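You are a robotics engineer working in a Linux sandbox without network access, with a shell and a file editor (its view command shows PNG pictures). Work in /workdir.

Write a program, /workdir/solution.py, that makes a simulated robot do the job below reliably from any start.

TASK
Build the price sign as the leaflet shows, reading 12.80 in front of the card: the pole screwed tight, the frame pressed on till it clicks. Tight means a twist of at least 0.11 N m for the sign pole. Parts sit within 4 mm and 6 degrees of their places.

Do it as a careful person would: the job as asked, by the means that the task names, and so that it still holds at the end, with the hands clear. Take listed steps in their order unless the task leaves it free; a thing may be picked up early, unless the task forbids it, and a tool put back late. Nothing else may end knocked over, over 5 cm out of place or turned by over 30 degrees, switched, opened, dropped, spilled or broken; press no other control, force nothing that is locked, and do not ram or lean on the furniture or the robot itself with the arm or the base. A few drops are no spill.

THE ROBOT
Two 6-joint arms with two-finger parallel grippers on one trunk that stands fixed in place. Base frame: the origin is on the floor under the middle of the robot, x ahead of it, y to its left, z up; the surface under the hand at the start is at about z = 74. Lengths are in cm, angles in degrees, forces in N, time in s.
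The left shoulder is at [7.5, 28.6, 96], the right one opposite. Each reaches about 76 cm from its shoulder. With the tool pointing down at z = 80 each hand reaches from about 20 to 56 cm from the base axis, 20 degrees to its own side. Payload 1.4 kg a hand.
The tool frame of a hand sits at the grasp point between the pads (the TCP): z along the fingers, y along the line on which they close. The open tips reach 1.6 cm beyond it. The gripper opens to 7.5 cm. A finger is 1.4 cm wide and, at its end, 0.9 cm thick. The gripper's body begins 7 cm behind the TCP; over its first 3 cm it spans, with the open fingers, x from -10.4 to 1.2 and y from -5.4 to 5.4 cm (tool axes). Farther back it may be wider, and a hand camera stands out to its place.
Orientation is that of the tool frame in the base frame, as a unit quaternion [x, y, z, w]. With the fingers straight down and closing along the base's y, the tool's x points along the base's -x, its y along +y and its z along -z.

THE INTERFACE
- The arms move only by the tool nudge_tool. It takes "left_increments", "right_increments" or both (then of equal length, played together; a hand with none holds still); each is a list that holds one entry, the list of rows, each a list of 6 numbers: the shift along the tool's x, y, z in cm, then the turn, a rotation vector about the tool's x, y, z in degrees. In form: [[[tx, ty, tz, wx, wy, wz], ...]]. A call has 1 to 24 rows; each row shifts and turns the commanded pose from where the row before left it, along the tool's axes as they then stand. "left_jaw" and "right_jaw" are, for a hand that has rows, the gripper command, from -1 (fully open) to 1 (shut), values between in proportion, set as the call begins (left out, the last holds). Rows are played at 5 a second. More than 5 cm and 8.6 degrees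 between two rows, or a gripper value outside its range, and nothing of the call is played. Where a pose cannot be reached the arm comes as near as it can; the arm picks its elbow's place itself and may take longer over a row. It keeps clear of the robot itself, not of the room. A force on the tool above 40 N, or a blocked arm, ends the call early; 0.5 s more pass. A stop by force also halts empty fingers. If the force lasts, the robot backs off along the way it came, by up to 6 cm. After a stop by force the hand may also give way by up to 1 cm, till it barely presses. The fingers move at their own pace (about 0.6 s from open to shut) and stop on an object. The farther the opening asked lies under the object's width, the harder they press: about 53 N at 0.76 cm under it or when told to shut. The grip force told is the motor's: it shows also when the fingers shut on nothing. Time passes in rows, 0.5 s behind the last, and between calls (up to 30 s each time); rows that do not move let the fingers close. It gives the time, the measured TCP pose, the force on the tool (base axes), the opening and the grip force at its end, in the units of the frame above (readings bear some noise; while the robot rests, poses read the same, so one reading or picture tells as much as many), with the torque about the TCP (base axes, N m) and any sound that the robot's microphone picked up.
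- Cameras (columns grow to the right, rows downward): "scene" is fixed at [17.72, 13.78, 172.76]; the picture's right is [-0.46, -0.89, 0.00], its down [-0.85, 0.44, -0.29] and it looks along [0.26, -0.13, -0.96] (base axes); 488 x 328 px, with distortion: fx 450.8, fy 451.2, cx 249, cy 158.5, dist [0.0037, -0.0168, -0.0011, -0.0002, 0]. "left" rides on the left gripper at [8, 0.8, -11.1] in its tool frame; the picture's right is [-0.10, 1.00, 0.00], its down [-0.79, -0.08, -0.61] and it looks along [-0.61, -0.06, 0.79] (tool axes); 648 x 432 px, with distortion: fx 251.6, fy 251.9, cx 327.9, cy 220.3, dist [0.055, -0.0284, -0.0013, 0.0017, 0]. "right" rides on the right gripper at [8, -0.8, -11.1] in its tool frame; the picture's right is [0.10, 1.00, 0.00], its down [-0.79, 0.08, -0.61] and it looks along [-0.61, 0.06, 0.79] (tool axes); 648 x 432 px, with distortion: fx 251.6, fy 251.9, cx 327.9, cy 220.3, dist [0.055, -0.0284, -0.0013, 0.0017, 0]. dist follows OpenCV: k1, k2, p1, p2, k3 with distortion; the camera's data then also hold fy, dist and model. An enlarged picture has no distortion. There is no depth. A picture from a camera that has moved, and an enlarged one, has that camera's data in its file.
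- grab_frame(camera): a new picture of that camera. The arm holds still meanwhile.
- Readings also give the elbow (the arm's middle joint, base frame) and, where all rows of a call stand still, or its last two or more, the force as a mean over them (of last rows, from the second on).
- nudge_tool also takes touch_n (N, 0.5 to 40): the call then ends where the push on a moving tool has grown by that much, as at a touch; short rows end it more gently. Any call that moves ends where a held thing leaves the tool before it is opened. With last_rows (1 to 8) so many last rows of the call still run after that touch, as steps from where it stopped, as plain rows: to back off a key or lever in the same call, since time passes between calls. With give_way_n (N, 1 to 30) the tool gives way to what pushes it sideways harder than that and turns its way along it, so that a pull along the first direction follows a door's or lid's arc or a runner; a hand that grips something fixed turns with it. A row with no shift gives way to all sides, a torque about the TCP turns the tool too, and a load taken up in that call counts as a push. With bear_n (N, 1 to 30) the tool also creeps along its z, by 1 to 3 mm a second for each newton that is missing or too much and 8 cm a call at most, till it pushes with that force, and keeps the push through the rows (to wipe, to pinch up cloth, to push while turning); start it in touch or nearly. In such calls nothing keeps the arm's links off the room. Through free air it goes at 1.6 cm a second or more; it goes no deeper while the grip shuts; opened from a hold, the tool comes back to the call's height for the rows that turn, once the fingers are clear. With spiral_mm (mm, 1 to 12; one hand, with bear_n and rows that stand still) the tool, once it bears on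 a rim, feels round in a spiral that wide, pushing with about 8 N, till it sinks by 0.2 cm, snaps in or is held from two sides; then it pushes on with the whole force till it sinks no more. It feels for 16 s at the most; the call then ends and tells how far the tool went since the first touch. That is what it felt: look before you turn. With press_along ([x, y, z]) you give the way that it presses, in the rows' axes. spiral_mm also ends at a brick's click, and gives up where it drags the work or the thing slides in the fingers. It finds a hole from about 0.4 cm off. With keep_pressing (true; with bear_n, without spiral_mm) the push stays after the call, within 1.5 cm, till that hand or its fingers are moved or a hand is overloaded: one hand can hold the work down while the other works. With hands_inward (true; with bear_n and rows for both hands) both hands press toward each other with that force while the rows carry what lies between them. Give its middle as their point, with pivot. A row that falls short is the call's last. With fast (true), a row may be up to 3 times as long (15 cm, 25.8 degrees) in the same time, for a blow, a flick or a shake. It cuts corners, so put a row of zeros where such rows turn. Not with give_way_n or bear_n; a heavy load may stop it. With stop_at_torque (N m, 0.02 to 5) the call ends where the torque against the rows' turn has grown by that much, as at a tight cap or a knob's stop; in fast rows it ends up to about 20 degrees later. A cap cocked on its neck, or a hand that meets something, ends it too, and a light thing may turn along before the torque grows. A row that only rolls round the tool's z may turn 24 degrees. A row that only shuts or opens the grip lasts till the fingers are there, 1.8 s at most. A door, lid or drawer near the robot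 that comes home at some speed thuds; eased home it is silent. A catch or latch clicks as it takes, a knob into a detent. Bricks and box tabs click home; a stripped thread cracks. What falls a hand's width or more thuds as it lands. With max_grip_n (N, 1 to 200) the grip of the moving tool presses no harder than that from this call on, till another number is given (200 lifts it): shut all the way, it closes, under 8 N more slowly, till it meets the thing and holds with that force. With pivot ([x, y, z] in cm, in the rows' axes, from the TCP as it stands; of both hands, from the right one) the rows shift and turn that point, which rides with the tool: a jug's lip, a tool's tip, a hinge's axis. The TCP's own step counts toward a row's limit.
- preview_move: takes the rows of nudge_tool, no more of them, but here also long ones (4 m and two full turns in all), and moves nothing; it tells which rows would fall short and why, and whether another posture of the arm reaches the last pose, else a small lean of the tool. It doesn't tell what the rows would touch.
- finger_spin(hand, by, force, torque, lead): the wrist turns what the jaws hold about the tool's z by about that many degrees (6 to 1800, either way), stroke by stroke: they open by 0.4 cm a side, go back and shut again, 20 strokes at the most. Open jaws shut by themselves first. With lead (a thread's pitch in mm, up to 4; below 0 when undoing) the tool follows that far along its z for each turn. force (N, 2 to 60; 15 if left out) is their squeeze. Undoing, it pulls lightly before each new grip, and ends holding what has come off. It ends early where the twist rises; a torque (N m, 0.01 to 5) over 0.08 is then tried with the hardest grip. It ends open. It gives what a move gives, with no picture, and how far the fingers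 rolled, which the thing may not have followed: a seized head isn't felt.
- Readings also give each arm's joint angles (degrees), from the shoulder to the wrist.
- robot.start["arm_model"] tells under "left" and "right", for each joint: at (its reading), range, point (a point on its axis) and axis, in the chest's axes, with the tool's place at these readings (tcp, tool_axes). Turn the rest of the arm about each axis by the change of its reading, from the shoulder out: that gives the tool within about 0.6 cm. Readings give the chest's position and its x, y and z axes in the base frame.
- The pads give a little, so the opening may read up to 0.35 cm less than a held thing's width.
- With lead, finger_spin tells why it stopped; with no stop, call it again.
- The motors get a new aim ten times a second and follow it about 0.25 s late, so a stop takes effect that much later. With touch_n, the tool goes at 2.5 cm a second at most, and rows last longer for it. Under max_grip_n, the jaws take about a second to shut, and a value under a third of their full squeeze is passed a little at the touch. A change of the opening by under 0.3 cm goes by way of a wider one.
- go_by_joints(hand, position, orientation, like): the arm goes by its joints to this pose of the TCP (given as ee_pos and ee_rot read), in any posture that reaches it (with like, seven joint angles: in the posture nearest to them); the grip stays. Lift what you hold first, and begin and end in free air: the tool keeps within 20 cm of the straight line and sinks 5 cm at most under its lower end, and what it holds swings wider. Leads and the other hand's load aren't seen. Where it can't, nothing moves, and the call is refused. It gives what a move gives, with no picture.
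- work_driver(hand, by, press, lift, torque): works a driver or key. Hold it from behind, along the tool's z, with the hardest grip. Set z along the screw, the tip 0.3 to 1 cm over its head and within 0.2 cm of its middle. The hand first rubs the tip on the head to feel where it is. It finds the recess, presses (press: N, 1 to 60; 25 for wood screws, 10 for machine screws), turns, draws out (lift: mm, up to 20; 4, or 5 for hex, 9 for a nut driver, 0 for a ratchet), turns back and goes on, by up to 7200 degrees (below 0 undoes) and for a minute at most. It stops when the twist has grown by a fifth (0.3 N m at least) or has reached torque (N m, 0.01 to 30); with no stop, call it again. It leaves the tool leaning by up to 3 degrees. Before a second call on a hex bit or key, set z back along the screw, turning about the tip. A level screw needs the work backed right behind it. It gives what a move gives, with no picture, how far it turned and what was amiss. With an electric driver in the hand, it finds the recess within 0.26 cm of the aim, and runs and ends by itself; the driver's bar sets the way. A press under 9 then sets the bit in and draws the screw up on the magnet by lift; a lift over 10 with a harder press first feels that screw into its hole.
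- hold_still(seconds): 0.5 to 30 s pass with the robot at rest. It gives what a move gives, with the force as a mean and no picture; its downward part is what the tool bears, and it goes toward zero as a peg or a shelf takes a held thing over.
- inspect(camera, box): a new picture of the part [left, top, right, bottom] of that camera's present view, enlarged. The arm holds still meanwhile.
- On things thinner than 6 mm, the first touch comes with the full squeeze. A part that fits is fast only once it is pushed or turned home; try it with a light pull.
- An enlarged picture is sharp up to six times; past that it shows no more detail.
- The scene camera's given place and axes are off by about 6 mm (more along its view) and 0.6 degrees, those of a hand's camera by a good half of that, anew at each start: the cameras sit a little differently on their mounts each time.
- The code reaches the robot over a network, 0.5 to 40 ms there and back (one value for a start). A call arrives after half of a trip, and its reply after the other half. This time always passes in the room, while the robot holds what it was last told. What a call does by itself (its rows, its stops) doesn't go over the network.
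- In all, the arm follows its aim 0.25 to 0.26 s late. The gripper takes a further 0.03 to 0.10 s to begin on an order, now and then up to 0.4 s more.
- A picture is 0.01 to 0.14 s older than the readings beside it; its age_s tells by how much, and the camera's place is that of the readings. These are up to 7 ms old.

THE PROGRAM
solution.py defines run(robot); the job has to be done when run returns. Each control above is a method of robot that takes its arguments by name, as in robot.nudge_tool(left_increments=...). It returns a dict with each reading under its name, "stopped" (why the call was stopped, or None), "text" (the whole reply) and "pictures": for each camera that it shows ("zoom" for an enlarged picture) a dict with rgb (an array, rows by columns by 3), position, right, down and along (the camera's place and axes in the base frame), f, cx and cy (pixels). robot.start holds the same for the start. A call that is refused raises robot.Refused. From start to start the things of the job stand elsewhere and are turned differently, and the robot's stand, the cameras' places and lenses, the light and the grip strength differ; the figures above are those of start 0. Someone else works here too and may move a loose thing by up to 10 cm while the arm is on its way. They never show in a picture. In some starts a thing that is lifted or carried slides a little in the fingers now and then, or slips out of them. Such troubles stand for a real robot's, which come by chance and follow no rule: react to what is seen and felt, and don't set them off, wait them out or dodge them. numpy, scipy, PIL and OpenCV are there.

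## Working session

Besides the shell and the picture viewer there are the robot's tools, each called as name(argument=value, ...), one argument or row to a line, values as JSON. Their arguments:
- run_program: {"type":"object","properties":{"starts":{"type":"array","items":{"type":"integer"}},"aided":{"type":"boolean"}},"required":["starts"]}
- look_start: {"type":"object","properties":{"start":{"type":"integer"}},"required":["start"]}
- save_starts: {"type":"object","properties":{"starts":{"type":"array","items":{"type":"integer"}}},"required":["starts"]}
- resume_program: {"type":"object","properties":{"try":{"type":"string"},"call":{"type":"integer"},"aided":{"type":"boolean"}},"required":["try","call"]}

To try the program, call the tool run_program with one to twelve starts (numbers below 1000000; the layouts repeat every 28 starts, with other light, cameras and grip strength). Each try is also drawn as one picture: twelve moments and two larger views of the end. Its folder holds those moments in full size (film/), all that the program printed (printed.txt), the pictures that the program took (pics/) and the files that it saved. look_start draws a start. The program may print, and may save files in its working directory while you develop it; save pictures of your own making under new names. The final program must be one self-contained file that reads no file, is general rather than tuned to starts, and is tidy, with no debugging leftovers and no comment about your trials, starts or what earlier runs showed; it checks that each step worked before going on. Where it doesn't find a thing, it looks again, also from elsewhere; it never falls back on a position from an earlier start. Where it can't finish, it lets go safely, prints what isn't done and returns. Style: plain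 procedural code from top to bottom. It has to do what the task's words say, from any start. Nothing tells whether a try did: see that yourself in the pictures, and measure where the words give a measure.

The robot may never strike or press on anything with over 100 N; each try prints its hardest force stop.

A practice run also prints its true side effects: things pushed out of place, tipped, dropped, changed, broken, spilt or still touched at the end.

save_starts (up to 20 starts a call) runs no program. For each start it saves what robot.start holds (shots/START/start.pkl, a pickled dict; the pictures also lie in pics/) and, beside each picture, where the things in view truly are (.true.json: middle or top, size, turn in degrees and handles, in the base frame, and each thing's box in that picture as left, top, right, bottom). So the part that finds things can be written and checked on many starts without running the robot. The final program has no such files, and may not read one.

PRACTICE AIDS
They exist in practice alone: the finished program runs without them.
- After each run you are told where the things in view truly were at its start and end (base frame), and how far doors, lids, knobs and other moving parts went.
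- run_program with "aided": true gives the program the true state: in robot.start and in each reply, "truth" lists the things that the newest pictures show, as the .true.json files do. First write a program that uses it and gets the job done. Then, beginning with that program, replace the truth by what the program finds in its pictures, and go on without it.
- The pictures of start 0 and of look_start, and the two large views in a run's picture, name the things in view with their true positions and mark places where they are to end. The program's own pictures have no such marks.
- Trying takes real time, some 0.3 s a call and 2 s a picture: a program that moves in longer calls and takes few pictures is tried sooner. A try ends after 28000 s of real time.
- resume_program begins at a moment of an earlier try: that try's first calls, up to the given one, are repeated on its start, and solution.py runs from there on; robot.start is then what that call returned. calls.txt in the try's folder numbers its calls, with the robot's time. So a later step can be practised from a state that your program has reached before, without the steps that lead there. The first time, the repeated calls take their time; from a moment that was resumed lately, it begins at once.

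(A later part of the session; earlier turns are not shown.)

run_program(
  starts=[73,80,90,91,92,93,94,95,96,97,98,99],
)

```text
start 73: the program ran to its end; ended at 707 s after 590 calls; force stops 0; side effects: none; picture: runs/036_start73/film.png
truly, at the start (base frame, cm): number one tile middle [32.1, -28.6, 77.6], turned -100.0 degrees; number two tile middle [24.6, -29.9, 77.6], turned -100.0 degrees; number eight tile middle [27.4, -14.5, 77.6], turned -100.0 degrees; number zero tile middle [34.0, -18.4, 77.6], turned -100.0 degrees; rice wine card middle [43.3, -26.2, 80.5], turned -82.0 degrees; sign pole middle [23.7, 19.9, 80.4], turned -76.0 degrees; number frame middle [34.5, 23.7, 78.2], turned 151.0 degrees; number nine tile middle [33.1, -23.5, 77.6], turned -100.0 degrees; sign foot middle [33.1, 0.5, 75.6], turned -90.0 degrees; number five tile middle [25.5, -24.8, 77.6], turned -100.0 degrees; number three tile middle [26.4, -19.6, 77.6], turned -100.0 degrees; tile holder middle [29.5, -22.8, 75.0], turned -100.0 degrees; card holder middle [43.4, -26.2, 75.2], turned -82.0 degrees; peg board middle [28.6, 21.1, 75.2], turned -76.0 degrees; display hook middle [24.4, -50.1, 78.7], turned -90.0 degrees; leaflet middle [61.7, 8.6, 87.3], turned -90.0 degrees
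truly, at the end (base frame, cm): number one tile middle [32.3, 7.2, 91.1], turned -90.0 degrees; number two tile middle [32.3, 3.3, 91.1], turned -89.0 degrees; number eight tile middle [32.4, -1.9, 91.1], turned -90.0 degrees; number zero tile middle [32.4, -5.9, 91.1], turned -90.0 degrees; rice wine card middle [33.8, 0.6, 94.0], turned -90.0 degrees; sign pole middle [33.0, 0.7, 81.3], turned -87.0 degrees; number frame middle [33.0, 0.7, 88.1], turned -89.0 degrees; number nine tile middle [33.0, -23.5, 77.6], turned -100.0 degrees; number five tile middle [25.5, -24.8, 77.6], turned -100.0 degrees; number three tile middle [26.4, -19.7, 77.6], turned -100.0 degrees; tile holder middle [29.5, -22.8, 75.0], turned -100.0 degrees; peg board middle [28.6, 21.1, 75.2], turned -76.0 degrees; display hook middle [24.4, -50.1, 78.7], turned -90.0 degrees; card holder middle [43.4, -26.2, 75.2], turned -82.0 degrees; display hook middle [24.4, -55.5, 78.7], turned -90.0 degrees; hook holder middle [26.4, -55.5, 76.8], turned -90.0 degrees
The sign is built.

start 80: the program ran to its end; ended at 648 s after 534 calls; force stops 0; side effects: none; picture: runs/036_start80/film.png
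truly, at the start (base frame, cm): number one tile middle [31.5, -21.0, 77.6], turned -85.0 degrees; number two tile middle [24.5, -24.2, 77.6], turned -85.0 degrees; number eight tile middle [23.2, -8.7, 77.6], turned -85.0 degrees; number zero tile middle [30.6, -10.7, 77.6], turned -85.0 degrees; rice wine card middle [41.6, -16.5, 80.5], turned -97.0 degrees; sign pole middle [21.8, 24.0, 80.4], turned -88.0 degrees; number frame middle [33.6, 25.9, 78.2], turned -52.0 degrees; number nine tile middle [31.0, -15.9, 77.6], turned -85.0 degrees; number three tile middle [23.6, -13.9, 77.6], turned -85.0 degrees; number five tile middle [24.1, -19.0, 77.6], turned -85.0 degrees; tile holder middle [27.4, -16.2, 75.0], turned -85.0 degrees; sign foot middle [33.1, 5.5, 75.6], turned -90.0 degrees; card holder middle [41.7, -16.5, 75.2], turned -97.0 degrees; peg board middle [26.8, 24.3, 75.2], turned -88.0 degrees; leaflet middle [59.7, 12.8, 87.3], turned -96.0 degrees; display hook middle [24.4, -45.1, 78.7], turned -90.0 degrees
truly, at the end (base frame, cm): number one tile middle [32.4, 12.1, 91.1], turned -90.0 degrees; number two tile middle [32.4, 8.2, 91.1], turned -90.0 degrees; number eight tile middle [32.4, 2.9, 91.1], turned -90.0 degrees; number zero tile middle [32.4, -1.0, 91.1], turned -90.0 degrees; rice wine card middle [34.0, 5.5, 94.0], turned -90.0 degrees; sign pole middle [33.1, 5.5, 81.3], turned -103.0 degrees; number frame middle [33.1, 5.5, 88.1], turned -90.0 degrees; number five tile middle [24.0, -19.1, 77.6], turned -85.0 degrees; number nine tile middle [31.0, -15.9, 77.6], turned -85.0 degrees; number three tile middle [23.6, -13.9, 77.6], turned -85.0 degrees; tile holder middle [27.4, -16.2, 75.0], turned -85.0 degrees; display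 hook middle [24.4, -45.1, 78.7], turned -90.0 degrees; card holder middle [41.6, -16.5, 75.2], turned -97.0 degrees; peg board middle [26.8, 24.3, 75.2], turned -88.0 degrees; display hook middle [24.4, -50.5, 78.7], turned -90.0 degrees; hook holder middle [26.4, -50.5, 76.8], turned -90.0 degrees
The sign is built.

start 90: the program ran to its end; ended at 715 s after 561 calls; force stops 0; side effects: none; picture: runs/036_start90/film.png
truly, at the start (base frame, cm): number one tile middle [53.3, -18.8, 77.6], turned -94.0 degrees; number two tile middle [45.9, -20.8, 77.6], turned -94.0 degrees; number eight tile middle [47.1, -5.2, 77.6], turned -94.0 degrees; number zero tile middle [54.1, -8.4, 77.6], turned -94.0 degrees; rice wine card middle [62.7, -12.8, 80.5], turned -84.0 degrees; sign pole middle [41.8, 24.7, 80.4], turned -103.0 degrees; number frame middle [57.4, 20.4, 76.4], turned -170.0 degrees; peg board middle [46.7, 23.6, 75.2], turned -103.0 degrees; display hook middle [44.4, -45.1, 78.7], turned -90.0 degrees; display hook middle [44.4, -50.5, 78.7], turned -90.0 degrees; sign foot middle [53.1, 5.5, 75.6], turned -90.0 degrees; display hook middle [44.4, -55.9, 78.7], turned -90.0 degrees; hook holder middle [46.4, -50.5, 76.8], turned -90.0 degrees; chalk box middle [42.6, -68.5, 79.3], turned -95.0 degrees; number three tile middle [46.7, -10.4, 77.6], turned -94.0 degrees; number five tile middle [46.3, -15.6, 77.6], turned -94.0 degrees
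truly, at the end (base frame, cm): number one tile middle [38.5, 14.2, 91.1], turned -89.0 degrees; number two tile middle [38.5, 10.3, 91.1], turned -89.0 degrees; number eight tile middle [38.7, 5.1, 91.1], turned -89.0 degrees; number zero tile middle [38.7, 1.1, 91.1], turned -90.0 degrees; rice wine card middle [40.2, 7.6, 94.0], turned -89.0 degrees; sign pole middle [39.3, 7.7, 81.3], turned 6.0 degrees; number frame middle [39.3, 7.7, 88.1], turned -89.0 degrees; number five tile middle [46.3, -15.6, 77.6], turned -95.0 degrees; number three tile middle [46.7, -10.4, 77.6], turned -95.0 degrees; display hook middle [44.4, -45.1, 78.7], turned -90.0 degrees; tile holder middle [50.1, -13.3, 75.0], turned -95.0 degrees; number nine tile middle [53.7, -13.6, 77.6], turned -95.0 degrees; peg board middle [46.7, 23.6, 75.2], turned -103.0 degrees; folded t-shirt middle [39.0, 67.0, 77.1], turned -89.0 degrees; display hook middle [44.4, -50.5, 78.7], turned -90.0 degrees; folded t-shirt middle [40.0, 67.4, 75.0], turned -91.0 degrees
The sign is built.

start 91: the program ran to its end; ended at 678 s after 536 calls; force stops 0; side effects: none; picture: runs/036_start91/film.png
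truly, at the start (base frame, cm): number one tile middle [47.3, -31.1, 77.6], turned -109.0 degrees; number two tile middle [39.6, -31.2, 77.6], turned -109.0 degrees; number eight tile middle [44.6, -16.5, 77.6], turned -109.0 degrees; number zero tile middle [50.6, -21.2, 77.6], turned -109.0 degrees; rice wine card middle [60.4, -15.7, 80.5], turned -85.0 degrees; sign pole middle [38.7, 18.4, 80.4], turned -92.0 degrees; number frame middle [51.2, 17.9, 78.2], turned -10.0 degrees; number five tile middle [41.3, -26.3, 77.6], turned -109.0 degrees; number three tile middle [43.0, -21.4, 77.6], turned -109.0 degrees; number nine tile middle [48.9, -26.2, 77.6], turned -109.0 degrees; tile holder middle [45.5, -25.0, 75.0], turned -109.0 degrees; folded t-shirt middle [34.0, 62.0, 77.1], turned -89.0 degrees; folded t-shirt middle [35.0, 62.4, 75.0], turned -91.0 degrees; display hook middle [39.4, -50.1, 78.7], turned -90.0 degrees; peg board middle [43.7, 18.3, 75.2], turned -92.0 degrees; sign foot middle [48.1, 0.5, 75.6], turned -90.0 degrees
truly, at the end (base frame, cm): number one tile middle [38.1, 10.4, 91.1], turned -90.0 degrees; number two tile middle [38.2, 6.5, 91.1], turned -89.0 degrees; number eight tile middle [38.3, 1.2, 91.1], turned -89.0 degrees; number zero tile middle [38.4, -2.7, 91.1], turned -90.0 degrees; rice wine card middle [39.7, 4.0, 94.0], turned -89.0 degrees; sign pole middle [39.0, 3.9, 81.3], turned -9.0 degrees; number frame middle [39.0, 3.9, 88.1], turned -89.0 degrees; number five tile middle [41.1, -26.3, 77.6], turned -108.0 degrees; number three tile middle [42.7, -21.4, 77.6], turned -108.0 degrees; number nine tile middle [48.7, -26.1, 77.6], turned -108.0 degrees; tile holder middle [45.3, -24.9, 75.0], turned -108.0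 degrees; display hook middle [39.4, -50.1, 78.7], turned -90.0 degrees; peg board middle [43.7, 18.3, 75.2], turned -92.0 degrees; folded t-shirt middle [34.0, 62.0, 77.1], turned -89.0 degrees; folded t-shirt middle [35.0, 62.4, 75.0], turned -91.0 degrees; display hook middle [39.4, -55.5, 78.7], turned -90.0 degrees
The sign is built.

start 92: the program ran to its end; ended at 646 s after 503 calls; force stops 0; side effects: none; picture: runs/036_start92/film.png
truly, at the start (base frame, cm): number one tile middle [38.8, -30.8, 77.6], turned -98.0 degrees; number two tile middle [31.3, -32.4, 77.6], turned -98.0 degrees; number eight tile middle [33.5, -16.9, 77.6], turned -98.0 degrees; number zero tile middle [40.2, -20.5, 77.6], turned -98.0 degrees; rice wine card middle [49.0, -26.6, 80.5], turned -94.0 degrees; sign pole middle [33.8, 16.9, 80.4], turned -112.0 degrees; number frame middle [45.3, 10.6, 78.2], turned -43.0 degrees; number five tile middle [32.0, -27.2, 77.6], turned -98.0 degrees; number three tile middle [32.7, -22.1, 77.6], turned -98.0 degrees; number nine tile middle [39.5, -25.6, 77.6], turned -98.0 degrees; sign foot middle [38.1, -4.5, 75.6], turned -90.0 degrees; tile holder middle [36.0, -25.2, 75.0], turned -98.0 degrees; peg board middle [38.5, 15.0, 75.2], turned -112.0 degrees; card holder middle [49.0, -26.6, 75.2], turned -94.0 degrees; display hook middle [29.4, -55.1, 78.7], turned -90.0 degrees; leaflet middle [66.1, 3.3, 87.3], turned -87.0 degrees
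truly, at the end (base frame, cm): number one tile middle [33.7, 5.5, 91.1], turned -89.0 degrees; number two tile middle [33.8, 1.7, 91.1], turned -89.0 degrees; number eight tile middle [33.9, -3.6, 91.1], turned -90.0 degrees; number zero tile middle [33.9, -7.5, 91.1], turned -89.0 degrees; rice wine card middle [35.1, -0.9, 94.0], turned -89.0 degrees; sign pole middle [34.5, -0.9, 81.3], turned -39.0 degrees; number frame middle [34.5, -0.9, 88.1], turned -89.0 degrees; number five tile middle [32.0, -27.2, 77.6], turned -98.0 degrees; number nine tile middle [39.5, -25.6, 77.6], turned -98.0 degrees; number three tile middle [32.7, -22.1, 77.6], turned -98.0 degrees; tile holder middle [35.9, -25.2, 75.0], turned -98.0 degrees; display hook middle [29.4, -55.1, 78.7], turned -90.0 degrees; card holder middle [49.0, -26.6, 75.2], turned -94.0 degrees; peg board middle [38.4, 15.0, 75.2], turned -112.0 degrees; display hook middle [29.4, -60.5, 78.7], turned -90.0 degrees; folded t-shirt middle [24.0, 57.0, 77.1], turned -89.0 degrees
The sign is built.

start 93: the program ran to its end; ended at 676 s after 534 calls; force stops 0; side effects: none; picture: runs/036_start93/film.png
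truly, at the start (base frame, cm): number one tile middle [38.5, -17.9, 77.6], turned -96.0 degrees; number two tile middle [31.1, -19.6, 77.6], turned -96.0 degrees; number eight tile middle [32.8, -4.1, 77.6], turned -96.0 degrees; number zero tile middle [39.7, -7.5, 77.6], turned -96.0 degrees; rice wine card middle [47.1, -8.2, 80.5], turned -93.0 degrees; sign pole middle [36.4, 31.8, 80.4], turned -104.0 degrees; number frame middle [45.6, 29.5, 78.2], turned -104.0 degrees; display hook middle [29.4, -45.5, 78.7], turned -90.0 degrees; display hook middle [29.4, -40.1, 78.7], turned -90.0 degrees; display hook middle [29.4, -50.9, 78.7], turned -90.0 degrees; hook holder middle [31.4, -45.5, 76.8], turned -90.0 degrees; chalk box middle [27.6, -63.5, 79.3], turned -95.0 degrees; sign foot middle [38.1, 10.5, 75.6], turned -90.0 degrees; number three tile middle [32.2, -9.3, 77.6], turned -96.0 degrees; peg board middle [41.2, 30.6, 75.2], turned -104.0 degrees; paper clip box middle [28.6, -72.5, 78.4], turned -87.0 degrees
truly, at the end (base frame, cm): number one tile middle [37.1, 18.2, 91.1], turned -90.0 degrees; number two tile middle [37.1, 14.3, 91.1], turned -90.0 degrees; number eight tile middle [37.1, 9.1, 91.1], turned -90.0 degrees; number zero tile middle [37.1, 5.1, 91.1], turned -90.0 degrees; rice wine card middle [38.7, 11.6, 94.0], turned -90.0 degrees; sign pole middle [37.8, 11.7, 81.3], turned -41.0 degrees; number frame middle [37.8, 11.7, 88.1], turned -90.0 degrees; number five tile middle [31.6, -14.5, 77.6], turned -96.0 degrees; number nine tile middle [39.1, -12.7, 77.6], turned -96.0 degrees; number three tile middle [32.2, -9.3, 77.6], turned -96.0 degrees; tile holder middle [35.5, -12.3, 75.0], turned -96.0 degrees; display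 hook middle [29.4, -40.1, 78.7], turned -90.0 degrees; peg board middle [41.1, 30.6, 75.2], turned -104.0 degrees; card holder middle [47.1, -8.2, 75.2], turned -93.0 degrees; display hook middle [29.4, -45.5, 78.7], turned -90.0 degrees; hook holder middle [31.4, -45.5, 76.8], turned -90.0 degrees
The sign is built.

start 94: the program ran to its end; ended at 612 s after 494 calls; force stops 0; side effects: none; picture: runs/036_start94/film.png
truly, at the start (base frame, cm): number one tile middle [37.2, -27.8, 77.6], turned -83.0 degrees; number two tile middle [30.3, -31.2, 77.6], turned -83.0 degrees; number eight tile middle [28.5, -15.7, 77.6], turned -83.0 degrees; number zero tile middle [36.0, -17.4, 77.6], turned -83.0 degrees; rice wine card middle [43.6, -25.6, 80.5], turned -89.0 degrees; sign pole middle [33.2, 21.1, 80.4], turned -112.0 degrees; number frame middle [42.0, 17.5, 78.2], turned -112.0 degrees; number nine tile middle [36.6, -22.6, 77.6], turned -83.0 degrees; number five tile middle [29.7, -26.0, 77.6], turned -83.0 degrees; number three tile middle [29.1, -20.9, 77.6], turned -83.0 degrees; sign foot middle [33.1, 0.5, 75.6], turned -90.0 degrees; tile holder middle [33.0, -23.0, 75.0], turned -83.0 degrees; card holder middle [43.6, -25.6, 75.2], turned -89.0 degrees; display hook middle [24.4, -50.1, 78.7], turned -90.0 degrees; peg board middle [37.9, 19.2, 75.2], turned -112.0 degrees; leaflet middle [61.7, -41.5, 87.3], turned -90.0 degrees
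truly, at the end (base frame, cm): number one tile middle [32.2, 6.9, 91.1], turned -89.0 degrees; number two tile middle [32.2, 3.0, 91.1], turned -89.0 degrees; number eight tile middle [32.4, -2.3, 91.1], turned -89.0 degrees; number zero tile middle [32.4, -6.2, 91.1], turned -89.0 degrees; rice wine card middle [34.3, 0.5, 94.0], turned -89.0 degrees; sign pole middle [33.0, 0.4, 81.3], turned -44.0 degrees; number frame middle [33.0, 0.4, 88.1], turned -89.0 degrees; number five tile middle [29.7, -26.0, 77.6], turned -83.0 degrees; number nine tile middle [36.6, -22.6, 77.6], turned -83.0 degrees; number three tile middle [29.1, -20.9, 77.6], turned -83.0 degrees; tile holder middle [33.0, -23.0, 75.0], turned -83.0 degrees; display hook middle [24.4, -50.1, 78.7], turned -90.0 degrees; card holder middle [43.7, -25.6, 75.2], turned -89.0 degrees; peg board middle [37.8, 19.2, 75.2], turned -112.0 degrees; display hook middle [24.4, -55.5, 78.7], turned -90.0 degrees; hook holder middle [26.4, -55.5, 76.8], turned -90.0 degrees
The sign is built.

start 95: the program ran to its end; ended at 706 s after 573 calls; force stops 0; side effects: none; picture: runs/036_start95/film.png
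truly, at the start (base frame, cm): number one tile middle [38.4, -12.0, 77.6], turned -66.0 degrees; number two tile middle [33.0, -17.4, 77.6], turned -66.0 degrees; number eight tile middle [26.5, -3.1, 77.6], turned -66.0 degrees; number zero tile middle [34.2, -2.6, 77.6], turned -66.0 degrees; rice wine card middle [47.7, -16.4, 80.5], turned -86.0 degrees; sign pole middle [37.6, 26.9, 80.4], turned -85.0 degrees; number frame middle [50.3, 28.6, 78.2], turned -96.0 degrees; display hook middle [29.4, -45.5, 78.7], turned -90.0 degrees; display hook middle [29.4, -40.1, 78.7], turned -90.0 degrees; display hook middle [29.4, -50.9, 78.7], turned -90.0 degrees; hook holder middle [31.4, -45.5, 76.8], turned -90.0 degrees; sign foot middle [38.1, 10.5, 75.6], turned -90.0 degrees; chalk box middle [27.6, -63.5, 79.3], turned -95.0 degrees; number nine tile middle [36.3, -7.3, 77.6], turned -66.0 degrees; number three tile middle [28.7, -7.9, 77.6], turned -66.0 degrees; peg board middle [42.6, 27.4, 75.2], turned -85.0 degrees
truly, at the end (base frame, cm): number one tile middle [35.5, 18.7, 91.1], turned -89.0 degrees; number two tile middle [35.5, 14.8, 91.1], turned -89.0 degrees; number eight tile middle [35.6, 9.5, 91.1], turned -89.0 degrees; number zero tile middle [35.7, 5.7, 91.1], turned -89.0 degrees; rice wine card middle [37.5, 12.1, 94.0], turned -89.0 degrees; sign pole middle [36.3, 12.2, 81.3], turned -16.0 degrees; number frame middle [36.3, 12.2, 88.1], turned -89.0 degrees; number five tile middle [30.8, -12.6, 77.6], turned -66.0 degrees; number three tile middle [28.7, -7.9, 77.6], turned -66.0 degrees; number nine tile middle [36.3, -7.3, 77.6], turned -66.0 degrees; tile holder middle [33.0, -8.8, 75.0], turned -66.0 degrees; display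 hook middle [29.4, -40.1, 78.7], turned -90.0 degrees; card holder middle [47.8, -16.4, 75.2], turned -87.0 degrees; peg board middle [42.6, 27.4, 75.2], turned -85.0 degrees; display hook middle [29.4, -45.5, 78.7], turned -90.0 degrees; hook holder middle [31.4, -45.5, 76.8], turned -90.0 degrees
The sign is built.

start 96: the program ran to its end; ended at 654 s after 501 calls; force stops 0; side effects: none; picture: runs/036_start96/film.png
truly, at the start (base frame, cm): number one tile middle [33.1, -28.2, 77.6], turned -88.0 degrees; number two tile middle [25.9, -31.0, 77.6], turned -88.0 degrees; number eight tile middle [25.5, -15.5, 77.6], turned -88.0 degrees; number zero tile middle [32.8, -17.9, 77.6], turned -88.0 degrees; rice wine card middle [47.2, -21.4, 80.5], turned -106.0 degrees; sign pole middle [40.3, 24.0, 80.4], turned -123.0 degrees; number frame middle [53.3, 14.5, 77.0], turned 80.0 degrees; number five tile middle [25.8, -25.8, 77.6], turned -88.0 degrees; number nine tile middle [32.9, -23.1, 77.6], turned -88.0 degrees; number three tile middle [25.6, -20.6, 77.6], turned -88.0 degrees; tile holder middle [29.3, -23.1, 75.0], turned -88.0 degrees; card holder middle [47.3, -21.5, 75.2], turned -106.0 degrees; display hook middle [29.4, -50.1, 78.7], turned -90.0 degrees; folded t-shirt middle [24.0, 62.0, 77.1], turned -89.0 degrees; folded t-shirt middle [25.0, 62.4, 75.0], turned -91.0 degrees; display hook middle [29.4, -55.5, 78.7], turned -90.0 degrees
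truly, at the end (base frame, cm): number one tile middle [33.0, 11.0, 91.1], turned -90.0 degrees; number two tile middle [33.0, 7.1, 91.1], turned -91.0 degrees; number eight tile middle [32.9, 1.7, 91.1], turned -91.0 degrees; number zero tile middle [32.9, -2.2, 91.1], turned -91.0 degrees; rice wine card middle [34.7, 4.4, 94.0], turned -91.0 degrees; sign pole middle [33.7, 4.4, 81.3], turned -58.0 degrees; number frame middle [33.7, 4.4, 88.1], turned -91.0 degrees; number nine tile middle [32.9, -23.0, 77.6], turned -88.0 degrees; number five tile middle [25.8, -25.9, 77.6], turned -88.0 degrees; number three tile middle [25.6, -20.7, 77.6], turned -88.0 degrees; tile holder middle [29.3, -23.2, 75.0], turned -88.0 degrees; card holder middle [47.3, -21.5, 75.2], turned -106.0 degrees; display hook middle [29.4, -50.1, 78.7], turned -90.0 degrees; peg board middle [44.5, 21.3, 75.2], turned -123.0 degrees; display hook middle [29.4, -55.5, 78.7], turned -90.0 degrees; folded t-shirt middle [24.0, 62.0, 77.1], turned -89.0 degrees
The sign is built.

start 97: the program ran to its end; ended at 802 s after 648 calls; force stops 0; side effects: none; picture: runs/036_start97/film.png
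truly, at the start (base frame, cm): number one tile middle [43.3, -15.0, 77.6], turned -98.0 degrees; number two tile middle [35.9, -16.6, 77.6], turned -98.0 degrees; number eight tile middle [38.0, -1.1, 77.6], turned -98.0 degrees; number zero tile middle [44.8, -4.7, 77.6], turned -98.0 degrees; rice wine card middle [54.2, -2.1, 80.5], turned -97.0 degrees; sign pole middle [40.2, 28.2, 80.4], turned -76.0 degrees; number frame middle [58.0, 34.2, 75.5], turned -84.0 degrees; number five tile middle [36.6, -11.4, 77.6], turned -98.0 degrees; number three tile middle [37.3, -6.3, 77.6], turned -98.0 degrees; number nine tile middle [44.0, -9.8, 77.6], turned -98.0 degrees; tile holder middle [40.5, -9.3, 75.0], turned -98.0 degrees; sign foot middle [43.1, 10.5, 75.6], turned -90.0 degrees; peg board middle [45.1, 29.4, 75.2], turned -76.0 degrees; card holder middle [54.3, -2.1, 75.2], turned -97.0 degrees; display hook middle [34.4, -40.1, 78.7], turned -90.0 degrees; display hook middle [34.4, -45.5, 78.7], turned -90.0 degrees
truly, at the end (base frame, cm): number one tile middle [40.8, 20.1, 91.1], turned -90.0 degrees; number two tile middle [40.9, 16.3, 91.1], turned -90.0 degrees; number eight tile middle [40.9, 11.0, 91.1], turned -89.0 degrees; number zero tile middle [41.0, 7.1, 91.1], turned -89.0 degrees; rice wine card middle [42.5, 13.7, 94.0], turned -89.0 degrees; sign pole middle [41.6, 13.6, 81.3], turned -3.0 degrees; number frame middle [41.6, 13.6, 88.1], turned -89.0 degrees; number five tile middle [36.5, -11.4, 77.6], turned -98.0 degrees; number three tile middle [37.2, -6.3, 77.6], turned -98.0 degrees; number nine tile middle [44.0, -9.8, 77.6], turned -98.0 degrees; tile holder middle [40.5, -9.3, 75.0], turned -98.0 degrees; display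 hook middle [34.4, -40.1, 78.7], turned -90.0 degrees; peg board middle [45.1, 29.4, 75.2], turned -76.0 degrees; folded t-shirt middle [29.0, 72.0, 77.1], turned -89.0 degrees; display hook middle [34.4, -45.5, 78.7], turned -90.0 degrees; folded t-shirt middle [30.0, 72.4, 75.0], turned -91.0 degrees
The sign is built.

start 98: the program ran to its end; ended at 623 s after 495 calls; force stops 0; side effects: none; picture: runs/036_start98/film.png
truly, at the start (base frame, cm): number one tile middle [44.1, -19.0, 77.6], turned -100.0 degrees; number two tile middle [36.6, -20.3, 77.6], turned -100.0 degrees; number eight tile middle [39.3, -5.0, 77.6], turned -100.0 degrees; number zero tile middle [45.9, -8.8, 77.6], turned -100.0 degrees; rice wine card middle [52.9, -13.9, 80.5], turned -89.0 degrees; sign pole middle [35.7, 34.8, 80.4], turned -98.0 degrees; number frame middle [51.3, 31.0, 77.0], turned 57.0 degrees; display hook middle [34.4, -45.5, 78.7], turned -90.0 degrees; display hook middle [34.4, -50.9, 78.7], turned -90.0 degrees; display hook middle [34.4, -40.1, 78.7], turned -90.0 degrees; sign foot middle [43.1, 10.5, 75.6], turned -90.0 degrees; hook holder middle [36.4, -45.5, 76.8], turned -90.0 degrees; chalk box middle [32.6, -63.5, 79.3], turned -95.0 degrees; number three tile middle [38.4, -10.1, 77.6], turned -100.0 degrees; peg board middle [40.6, 34.1, 75.2], turned -98.0 degrees; paper clip box middle [33.6, -72.5, 78.4], turned -87.0 degrees
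truly, at the end (base frame, cm): number one tile middle [42.3, 17.0, 91.1], turned -90.0 degrees; number two tile middle [42.4, 13.1, 91.1], turned -90.0 degrees; number eight tile middle [42.4, 7.9, 91.1], turned -90.0 degrees; number zero tile middle [42.4, 4.0, 91.1], turned -90.0 degrees; rice wine card middle [44.0, 10.5, 94.0], turned -90.0 degrees; sign pole middle [43.1, 10.5, 81.3], turned -40.0 degrees; number frame middle [43.1, 10.5, 88.1], turned -90.0 degrees; number five tile middle [37.5, -15.2, 77.6], turned -100.0 degrees; number three tile middle [38.4, -10.1, 77.6], turned -100.0 degrees; number nine tile middle [45.0, -13.9, 77.6], turned -100.0 degrees; tile holder middle [41.5, -13.3, 75.0], turned -100.0 degrees; display hook middle [34.4, -40.1, 78.7], turned -90.0 degrees; peg board middle [40.6, 34.1, 75.2], turned -98.0 degrees; display hook middle [34.4, -45.5, 78.7], turned -90.0 degrees; card holder middle [53.0, -13.9, 75.2], turned -89.0 degrees; hook holder middle [36.4, -45.5, 76.8], turned -90.0 degrees
The sign is built.

start 99: the program ran to its end; ended at 676 s after 531 calls; force stops 0; side effects: none; picture: runs/036_start99/film.png
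truly, at the start (base frame, cm): number one tile middle [52.1, -15.0, 77.6], turned -83.0 degrees; number two tile middle [45.3, -18.4, 77.6], turned -83.0 degrees; number eight tile middle [43.3, -3.0, 77.6], turned -83.0 degrees; number zero tile middle [50.8, -4.6, 77.6], turned -83.0 degrees; rice wine card middle [61.6, -10.0, 80.5], turned -108.0 degrees; sign pole middle [44.8, 28.7, 80.4], turned -92.0 degrees; number frame middle [54.3, 28.4, 78.2], turned -92.0 degrees; display hook middle [44.4, -45.5, 78.7], turned -90.0 degrees; display hook middle [44.4, -50.9, 78.7], turned -90.0 degrees; display hook middle [44.4, -40.1, 78.7], turned -90.0 degrees; hook holder middle [46.4, -45.5, 76.8], turned -90.0 degrees; chalk box middle [42.6, -63.5, 79.3], turned -95.0 degrees; folded t-shirt middle [39.0, 72.0, 77.1], turned -89.0 degrees; folded t-shirt middle [40.0, 72.5, 75.0], turned -91.0 degrees; peg board middle [49.8, 28.6, 75.2], turned -92.0 degrees; paper clip box middle [43.6, -72.5, 78.4], turned -87.0 degrees
truly, at the end (base frame, cm): number one tile middle [40.9, 19.0, 91.1], turned -90.0 degrees; number two tile middle [41.0, 15.2, 91.1], turned -89.0 degrees; number eight tile middle [41.0, 9.9, 91.1], turned -90.0 degrees; number zero tile middle [41.0, 6.0, 91.1], turned -90.0 degrees; rice wine card middle [42.4, 12.6, 94.0], turned -90.0 degrees; sign pole middle [41.7, 12.5, 81.3], turned -18.0 degrees; number frame middle [41.7, 12.5, 88.1], turned -90.0 degrees; number five tile middle [44.7, -13.3, 77.6], turned -83.0 degrees; number three tile middle [44.0, -8.1, 77.6], turned -83.0 degrees; tile holder middle [47.9, -10.3, 75.0], turned -83.0 degrees; number nine tile middle [51.5, -9.8, 77.6], turned -83.0 degrees; display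 hook middle [44.4, -40.1, 78.7], turned -90.0 degrees; peg board middle [49.7, 28.6, 75.2], turned -92.0 degrees; folded t-shirt middle [39.0, 72.0, 77.1], turned -89.0 degrees; display hook middle [44.4, -45.5, 78.7], turned -90.0 degrees; folded t-shirt middle [40.0, 72.5, 75.0], turned -91.0 degrees
The sign is built.
```

```bash
cd /workdir; python3 dev/ev.py 036
```

```text
73 | tw 0.41; @318 grip tile 3 0.57 0.1 0.0 0.0 -0.2 0.8 0.2; @478 s2 x4
80 | tw 0.53; @190 screwpole x2
90 | spot -14 2; tw 0.49
91 | spot -10 4; tw 0.50; @268 pressframe x2
92 | spot -4 4; tw 0.37
93 | spot 0 2; @70 nudge_tool {} | STOP stopped in row 2 (left hand): the held thing left; tw 0.40; @528 s4 x2
94 | tw 0.25; tw 0.31
95 | spot -2 2; tw 0.42; @204 screwpole x2; @281 pressframe x2; @544 grip card 0.83 0.0 -0.0 0.2 0.0 3.5 0.1; @567 s4 x2
96 | spot -4 4; tw 0.39
97 | spot -2 4; tw 0.36; @194 FIND AGAIN frame frame; @207 pressframe:FAIL; @242 pressframe:FAIL; @452 s1 x2; @532 s2 x2; @608 refit easel 0.82 -0.4 0.1 -0.0 -0.0 -0.0 0.5
98 | tw 0.44
99 | spot -12 2; tw 0.38; @525 s4 x2
```

View /workdir/runs/036_start90/film.png

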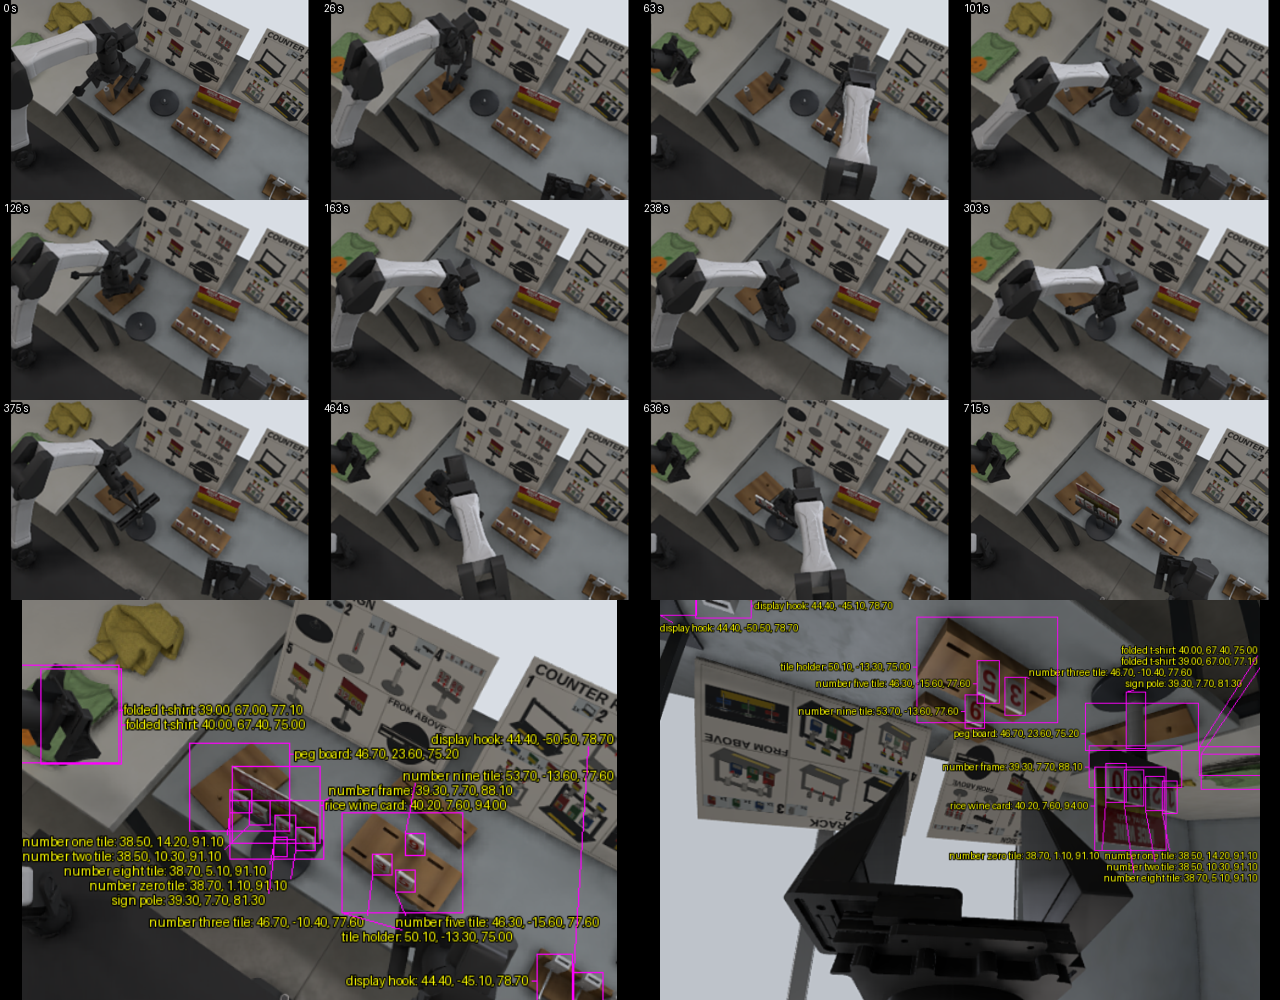

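```bash
cd /workdir; cat dev/seg.sh; dev/seg.sh 036 93 55 85 "xxx" 260; echo; dev/seg.sh 036 97 180 245 "try |coarse" 170
```

```text
#!/bin/bash
# dev/seg.sh run start from to [exclude-regex] [width]
awk -v a=$3 -v b=$4 '{c=substr($1,2)+0} c>=a&&c<=b' /workdir/runs/$1_start$2/log.txt | grep -v -E -e "${5:-try |coarse}" | sed 's/^\[\([0-9]*\) [0-9]*\] */\1 /; s/tile[0-9]=[0-9.]* //g; s/ [0-9.]*s$//' | tr -s ' ' | sed 's/\[ /[/g; s/ \]/]/g; s/\([ =\[-]\)0\./\1./g' | cut -c1-${6:-120}
55 obs 18 l f616 foot=.74 rack=.91
55 in place foot ['0.76 .76', '0.74 .74']
56 down foot 2.5 [-.03 -.07 .21 .21 .27 .1]
57 down foot 0 [.06 -.07 .37 .17 .16 .1]
62 obs 19 l f252 foot=.78 frame=.89 board=.73 rack=.81
67 gap foot .69
70 nudge_tool {} | STOP stopped in row 2 (left hand): the held thing left the tool; the commanded pose is now the measured one []
76 obs 20 l f252 foot=.71 frame=.78 board=.82 rack=.82 easel=.80 card=.71
76 foot off [-.12 -.85 -.]
76 STEP place_foot True
76 pick pole [. . 7.7] [-. . -1.]
81 obs 21 l f252 foot=.84 frame=.81 board=.76 pole=.67 rack=.90 easel=.81 card=.58
84 obs 22 l f1085 frame=.99 board=.73 pole=.54
84 in place pole ['0.67 .74', '0.54 .68']
85 down pole 2.5 [.02 .02 .05 -.04 -.01 .08]

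183 obs 40 l f252 foot=.89 frame=.66 board=.79 pole=.69 rack=.90 easel=.93
190 obs 41 l f486 foot=.89 frame=.70 board=.71
190 in place frame ['0.66 .66', '0.70 .70']
191 down frame 2.5 [-.23 -.05 -.4 .18 .16 .03]
192 down frame 0 [-.02 -.02 1.72 -.16 -.33 .17]
194 FIND AGAIN frame frame
197 obs 42 l f252 foot=.86 board=.68 easel=.84 card=.58
200 obs 43 l f252 frame=.85 board=.69 easel=.89 card=.59
203 obs 44 l f252 frame=.84 board=.70 easel=.92
207 obs 45 l f252 frame=.82 board=.69
207 STEP press_frame False
207 pick frame [-4.5 -.6 3.5] [-.5 .87 -.]
210 obs 46 l f252 frame=.76 board=.88
215 obs 47 l f520 frame=.73 board=.52
215 REFIT board .52 .60 [.15 -.09 . -. -. 1.12]
215 in place frame ['0.76 .76', '0.73 .73']
216 down frame 2.5 [.29 .08 .68 -.21 -.78 .01]
218 down frame 0 [-.15 -.04 -.02 -.07 .23 .]
223 obs 48 l f252 frame=.75 board=.85
228 gap frame 2.07
231 obs 49 l f252 frame=.76 board=.87
234 obs 50 l f252 foot=.69 frame=.76 board=.81 easel=.88
242 obs 51 l f252 foot=.66 frame=.71 board=.80 easel=.92
242 STEP press_frame False
242 pick frame [-. -1.78 5.86] [. .91 -.42]
```

View /workdir/start0/pics/000_scene.png

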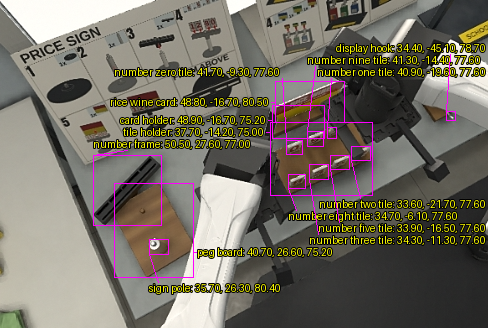

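```bash
cd /workdir; ls runs | cut -d_ -f1 | uniq -c | tr '\n' ' '; echo; python3 dev/ev.py 033 | cut -c1-420; python3 dev/ev.py 034 | cut -c1-420; grep -c "held thing" runs/*/log.txt | grep -v ":0"; sed -n 66,73p runs/036_start93/calls.txt | cut -c1-300
```

```text
      1 002       1 004       1 005       1 006       2 007       1 008       3 009       1 010       1 011       1 012       1 013       1 014       1 015       1 016       3 017       2 018       3 019       5 020       4 021       2 022       1 023       2 024       1 025       8 026      10 027       1 028       1 029       1 030      10 031      12 032      10 033      12 034       8 035      12 036 
56 | @48 MOVED inject ['board'] [-0.43 -7.49] 11; @53 MOVED board [0.39 7.45 -0.01 -0.02 0.02 -10.96]; tw 0.45; @195 screwpole x2; @232 grip frame 0.83 0.0 0.0 0.6 0.6 -1.1 -0.1; @362 MOVED inject ['rack'] [-1.4 2.84] -9; @370 FIND AGAIN tile 0 rack; @377 s2:FAIL; @397 MOVED inject ['foot'] [1.72 4.04] 0; @402 MOVED foot [-1.78 -4.14 -0.06 -0.07 -0.03 0.]; @522 grip card 0.83 0.1 -0.0 0.1 0.3 4.0 0.0
57 | @71 MOVED inject ['foot'] [5.75 4.34] 0; @74 MOVED foot [-5.87 -4.26 0. -0. -0.03 -0.]; tw 0.47; @251 MOVED inject ['rack'] [1.62 -2.85] 2; @256 MOVED rack [-1.57 2.82 0. 0.02 -0.01 -1.9]; @411 MOVED inject ['rack'] [1.81 2.19] 3; @418 FIND AGAIN tile 4 rack; @424 s3:FAIL
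60 | @51 MOVED inject ['board', 'frame'] [0.35 -6.79] 13; @56 MOVED board [-0.5 6.64 0. -0.03 -0.02 -13.16]; tw 0.38; @189 screwpole x2; @189 MOVED inject ['board', 'frame'] [-2.08 1.69] -1; @198 FIND AGAIN frame frame; @211 pressframe:FAIL; @214 MOVED board [2. -1.78 0.04 -0.01 -0.07 -179.79]; @226 MOVED inject ['foot'] [-3.28 -0.42] 0; @231 MOVED foot [3.33 0.37 -0.06 -0.14 0.04 0.]; @427 MOVED inject ['rack'] [-2.
64 | spot -4 4; @103 grip pole 0.71 0.0 -0.1 1.7 -0.2 -0.1 0.0; tw 0.34; @213 screwpole x2; @213 MOVED inject ['board', 'frame'] [-3.75 8.01] 10; @217 MOVED board [4.38 -6.69 0.03 0.03 0.18 170.21]; @222 FIND AGAIN frame frame; @235 pressframe:FAIL; @252 MOVED inject ['foot'] [-5. -1.] 0; @255 MOVED foot [4.91 0.95 -0.03 -0.16 0.17 0.]; @264 grip frame 0.8 -0.0 0.0 0.5 0.5 -1.1 -0.1; @344 MOVED inject ['rack'] [2.89 
65 | spot 0 2; tw 0.42; @195 MOVED inject ['board', 'frame'] [-3.4 6.12] -12; @200 MOVED board [3.05 -6.9 0.02 -0.1 -0.12 -168.12]; @207 FIND AGAIN frame frame; @220 pressframe:FAIL; @392 grip tile 3 0.67 -0.0 0.0 0.6 -0.0 1.0 -0.0; @475 s1 x4; @492 MOVED inject ['foot'] [2.9 3.17] 0; @497 MOVED foot [-2.91 -3.37 -0.06 -0.09 -0.03 -0.]; @507 grip tile 0 0.61 0.0 0.0 0.7 -0.1 2.0 0.1; @535 s2:FAIL; @591 grip tile 4 0.
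66 | tw 0.37; @189 grip frame 0.83 -0.0 0.0 1.3 0.1 -1.1 -0.1; @300 s0 x2; @326 grip tile 3 0.55 0.0 -0.0 0.0 -0.3 -0.5 0.4; @461 MOVED inject ['easel'] [3.2 -3.59] 7; @470 FIND AGAIN card easel; @477 s4:FAIL; @507 grip card 0.77 0.3 0.0 0.5 0.1 8.0 -0.2
67 | spot 0 2; @72 MOVED inject ['board', 'frame'] [-3.88 3.54] -5; @77 MOVED board [3.72 -3.42 0.01 -0.03 0. 4.44]; tw 0.32; @192 FIND AGAIN frame frame; @205 pressframe:FAIL
68 | spot -4 4; @51 MOVED inject ['foot'] [-1.93 -1.35] 0; @55 MOVED foot [1.82 1.29 0.01 0.01 -0.07 0.]; @73 MOVED inject ['board'] [-7.84 2.14] -7; @82 FIND AGAIN pole board; @88 screwpole:FAIL; tw 0.25; tw 0.59; @211 MOVED inject ['frame'] [-1.3 -7.46] -6; @223 FIND AGAIN frame frame; @236 pressframe:FAIL; @342 MOVED inject ['rack'] [3.77 2.47] 14; @346 MOVED rack [-3.74 -2.47 0.02 0.04 -0.01 -14.55]; @418 s1 x2; 
70 | @48 MOVED inject ['board'] [-0.93 3.47] -2; @52 MOVED board [0.88 -3.56 0. 0.01 -0. 1.53]; tw 0.39; @213 screwpole x3; @355 s0 x2; @507 grip tile 4 0.69 -0.1 0.0 0.6 -0.0 1.3 -0.0; @531 s3 x2; @555 grip card 0.78 0.2 -0.0 0.7 0.2 -0.6 -0.1
73 | @38 refit frame 0.67 1.3 0.5 -0.0 0.0 -0.0 -1.0; @41 refit foot 0.63 -0.1 -1.7 -0.0 -0.0 -0.0 0.0; @44 refit board 0.82 0.7 -0.9 -0.0 0.0 0.0 -0.0; @55 refit board 0.7 0.1 1.1 -0.0 -0.0 0.0 -0.5; @75 refit foot 0.75 -0.1 1.3 -0.0 0.0 -0.0 -0.0; @76 MOVED foot [-0. -1.68 -0.01 -0.08 -0.02 0.]; @81 grip pole 0.45 0.0 -0.0 -0.0 0.2 -0.0 -0.0; @90 refit board 0.78 0.1 -0.4 0.0 -0.0 -0.0 0.1; @91 refit foot 0.77 0.2 
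73 | @41 refit board 0.68 -0.2 0.8 0.0 -0.0 -0.0 -0.1; @44 refit board 0.67 0.2 -1.0 -0.0 0.0 0.0 0.0; @47 refit foot 0.9 0.2 -0.9 -0.0 0.0 -0.0 -0.0; @56 survey:FAIL; @97 refit frame 0.65 0.1 0.8 0.0 0.1 0.1 -3.1; @97 refit foot 0.65 -0.1 -0.8 0.0 0.0 0.0 -0.0; @115 survey:FAIL; @121 refit frame 0.88 -0.5 -0.9 0.0 -0.0 0.0 -0.5; @150 refit frame 0.68 1.0 0.9 0.0 0.1 -0.0 0.3; @150 refit foot 0.64 0.0 -0.8 -0.0 0.0 -
75 | tw 0.48; @191 grip frame 0.82 -0.0 -0.0 1.0 0.1 -0.6 -0.1; @401 grip tile 4 0.5 0.1 0.0 0.0 -0.2 0.7 0.1
76 | spot -8 0; tw 0.32; @387 grip tile 0 0.55 0.1 0.0 0.1 0.1 0.4 -0.1
77 | @9 refit foot 0.83 0.2 -0.8 0.0 0.0 -0.0 -0.0; tw 0.44; @423 s3:FAIL
79 | spot -12 0; tw 0.32
80 | @41 refit foot 0.78 0.6 -1.1 -0.0 -0.0 0.0 -0.0; @41 MOVED board [3.1 -1.3 -0.01 -0. -0.05 -2.35]; @58 MOVED board [-2.47 -0.39 0. 0.01 0. 5.93]; tw 0.40; @199 refit rack 0.79 -0.0 -1.0 0.0 -0.0 0.0 6.2; @215 refit rack 0.68 0.1 0.7 0.0 0.0 0.0 -2.3; @215 refit frame 0.78 0.0 0.0 -0.1 -0.1 0.2 -6.9; @215 pressframe:FAIL; @218 refit frame 0.79 -0.0 -0.0 0.1 0.0 0.1 6.6; @218 refit rack 0.74 1.5 -0.3 -0.0 0.0 0.0 
84 | tw 0.39; @364 s1 x2; @437 s2 x2
85 | tw 0.40; @556 s4 x2
86 | @70 survey:FAIL; tw 0.37; @395 grip tile 3 0.59 0.0 0.0 0.0 -0.2 0.7 0.1; @415 grip tile 3 0.54 -0.0 0.0 -0.1 -0.0 0.4 0.0; @470 s1 x3; @545 grip tile 4 0.51 -0.2 0.0 -0.1 -0.1 -1.3 -0.2; @571 grip tile 4 0.47 0.0 0.0 -0.2 0.1 3.4 -0.1; @598 grip tile 4 0.61 0.1 0.0 -0.1 0.0 8.1 -0.1; @625 s3:FAIL x3; @633 grip tile 4 0.5 -0.1 0.0 0.1 -0.0 -7.9 0.1; @660 grip tile 4 0.49 -0.2 0.0 0.3 -0.1 -6.1 0.0; @692 s3 x2; @
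87 | spot -8 4; tw 0.32; @442 grip tile 4 0.54 0.0 0.0 -0.0 -0.0 0.3 -0.3; @489 s3 x2
88 | tw 0.44; @395 grip tile 4 0.55 0.1 0.0 -0.0 -0.1 0.5 0.0; @447 grip card 0.83 0.3 0.0 0.2 -0.0 4.2 -0.1
89 | tw 0.35
runs/013_start0/log.txt:2
runs/036_start93/log.txt:1
66 105.7 s nudge_tool
67 106.8 s nudge_tool
68 108.2 s nudge_tool
69 109.7 s nudge_tool
70 110.6 s nudge_tool
71 111.3 s nudge_tool
72 112.7 s nudge_tool
73 114.6 s nudge_tool
```

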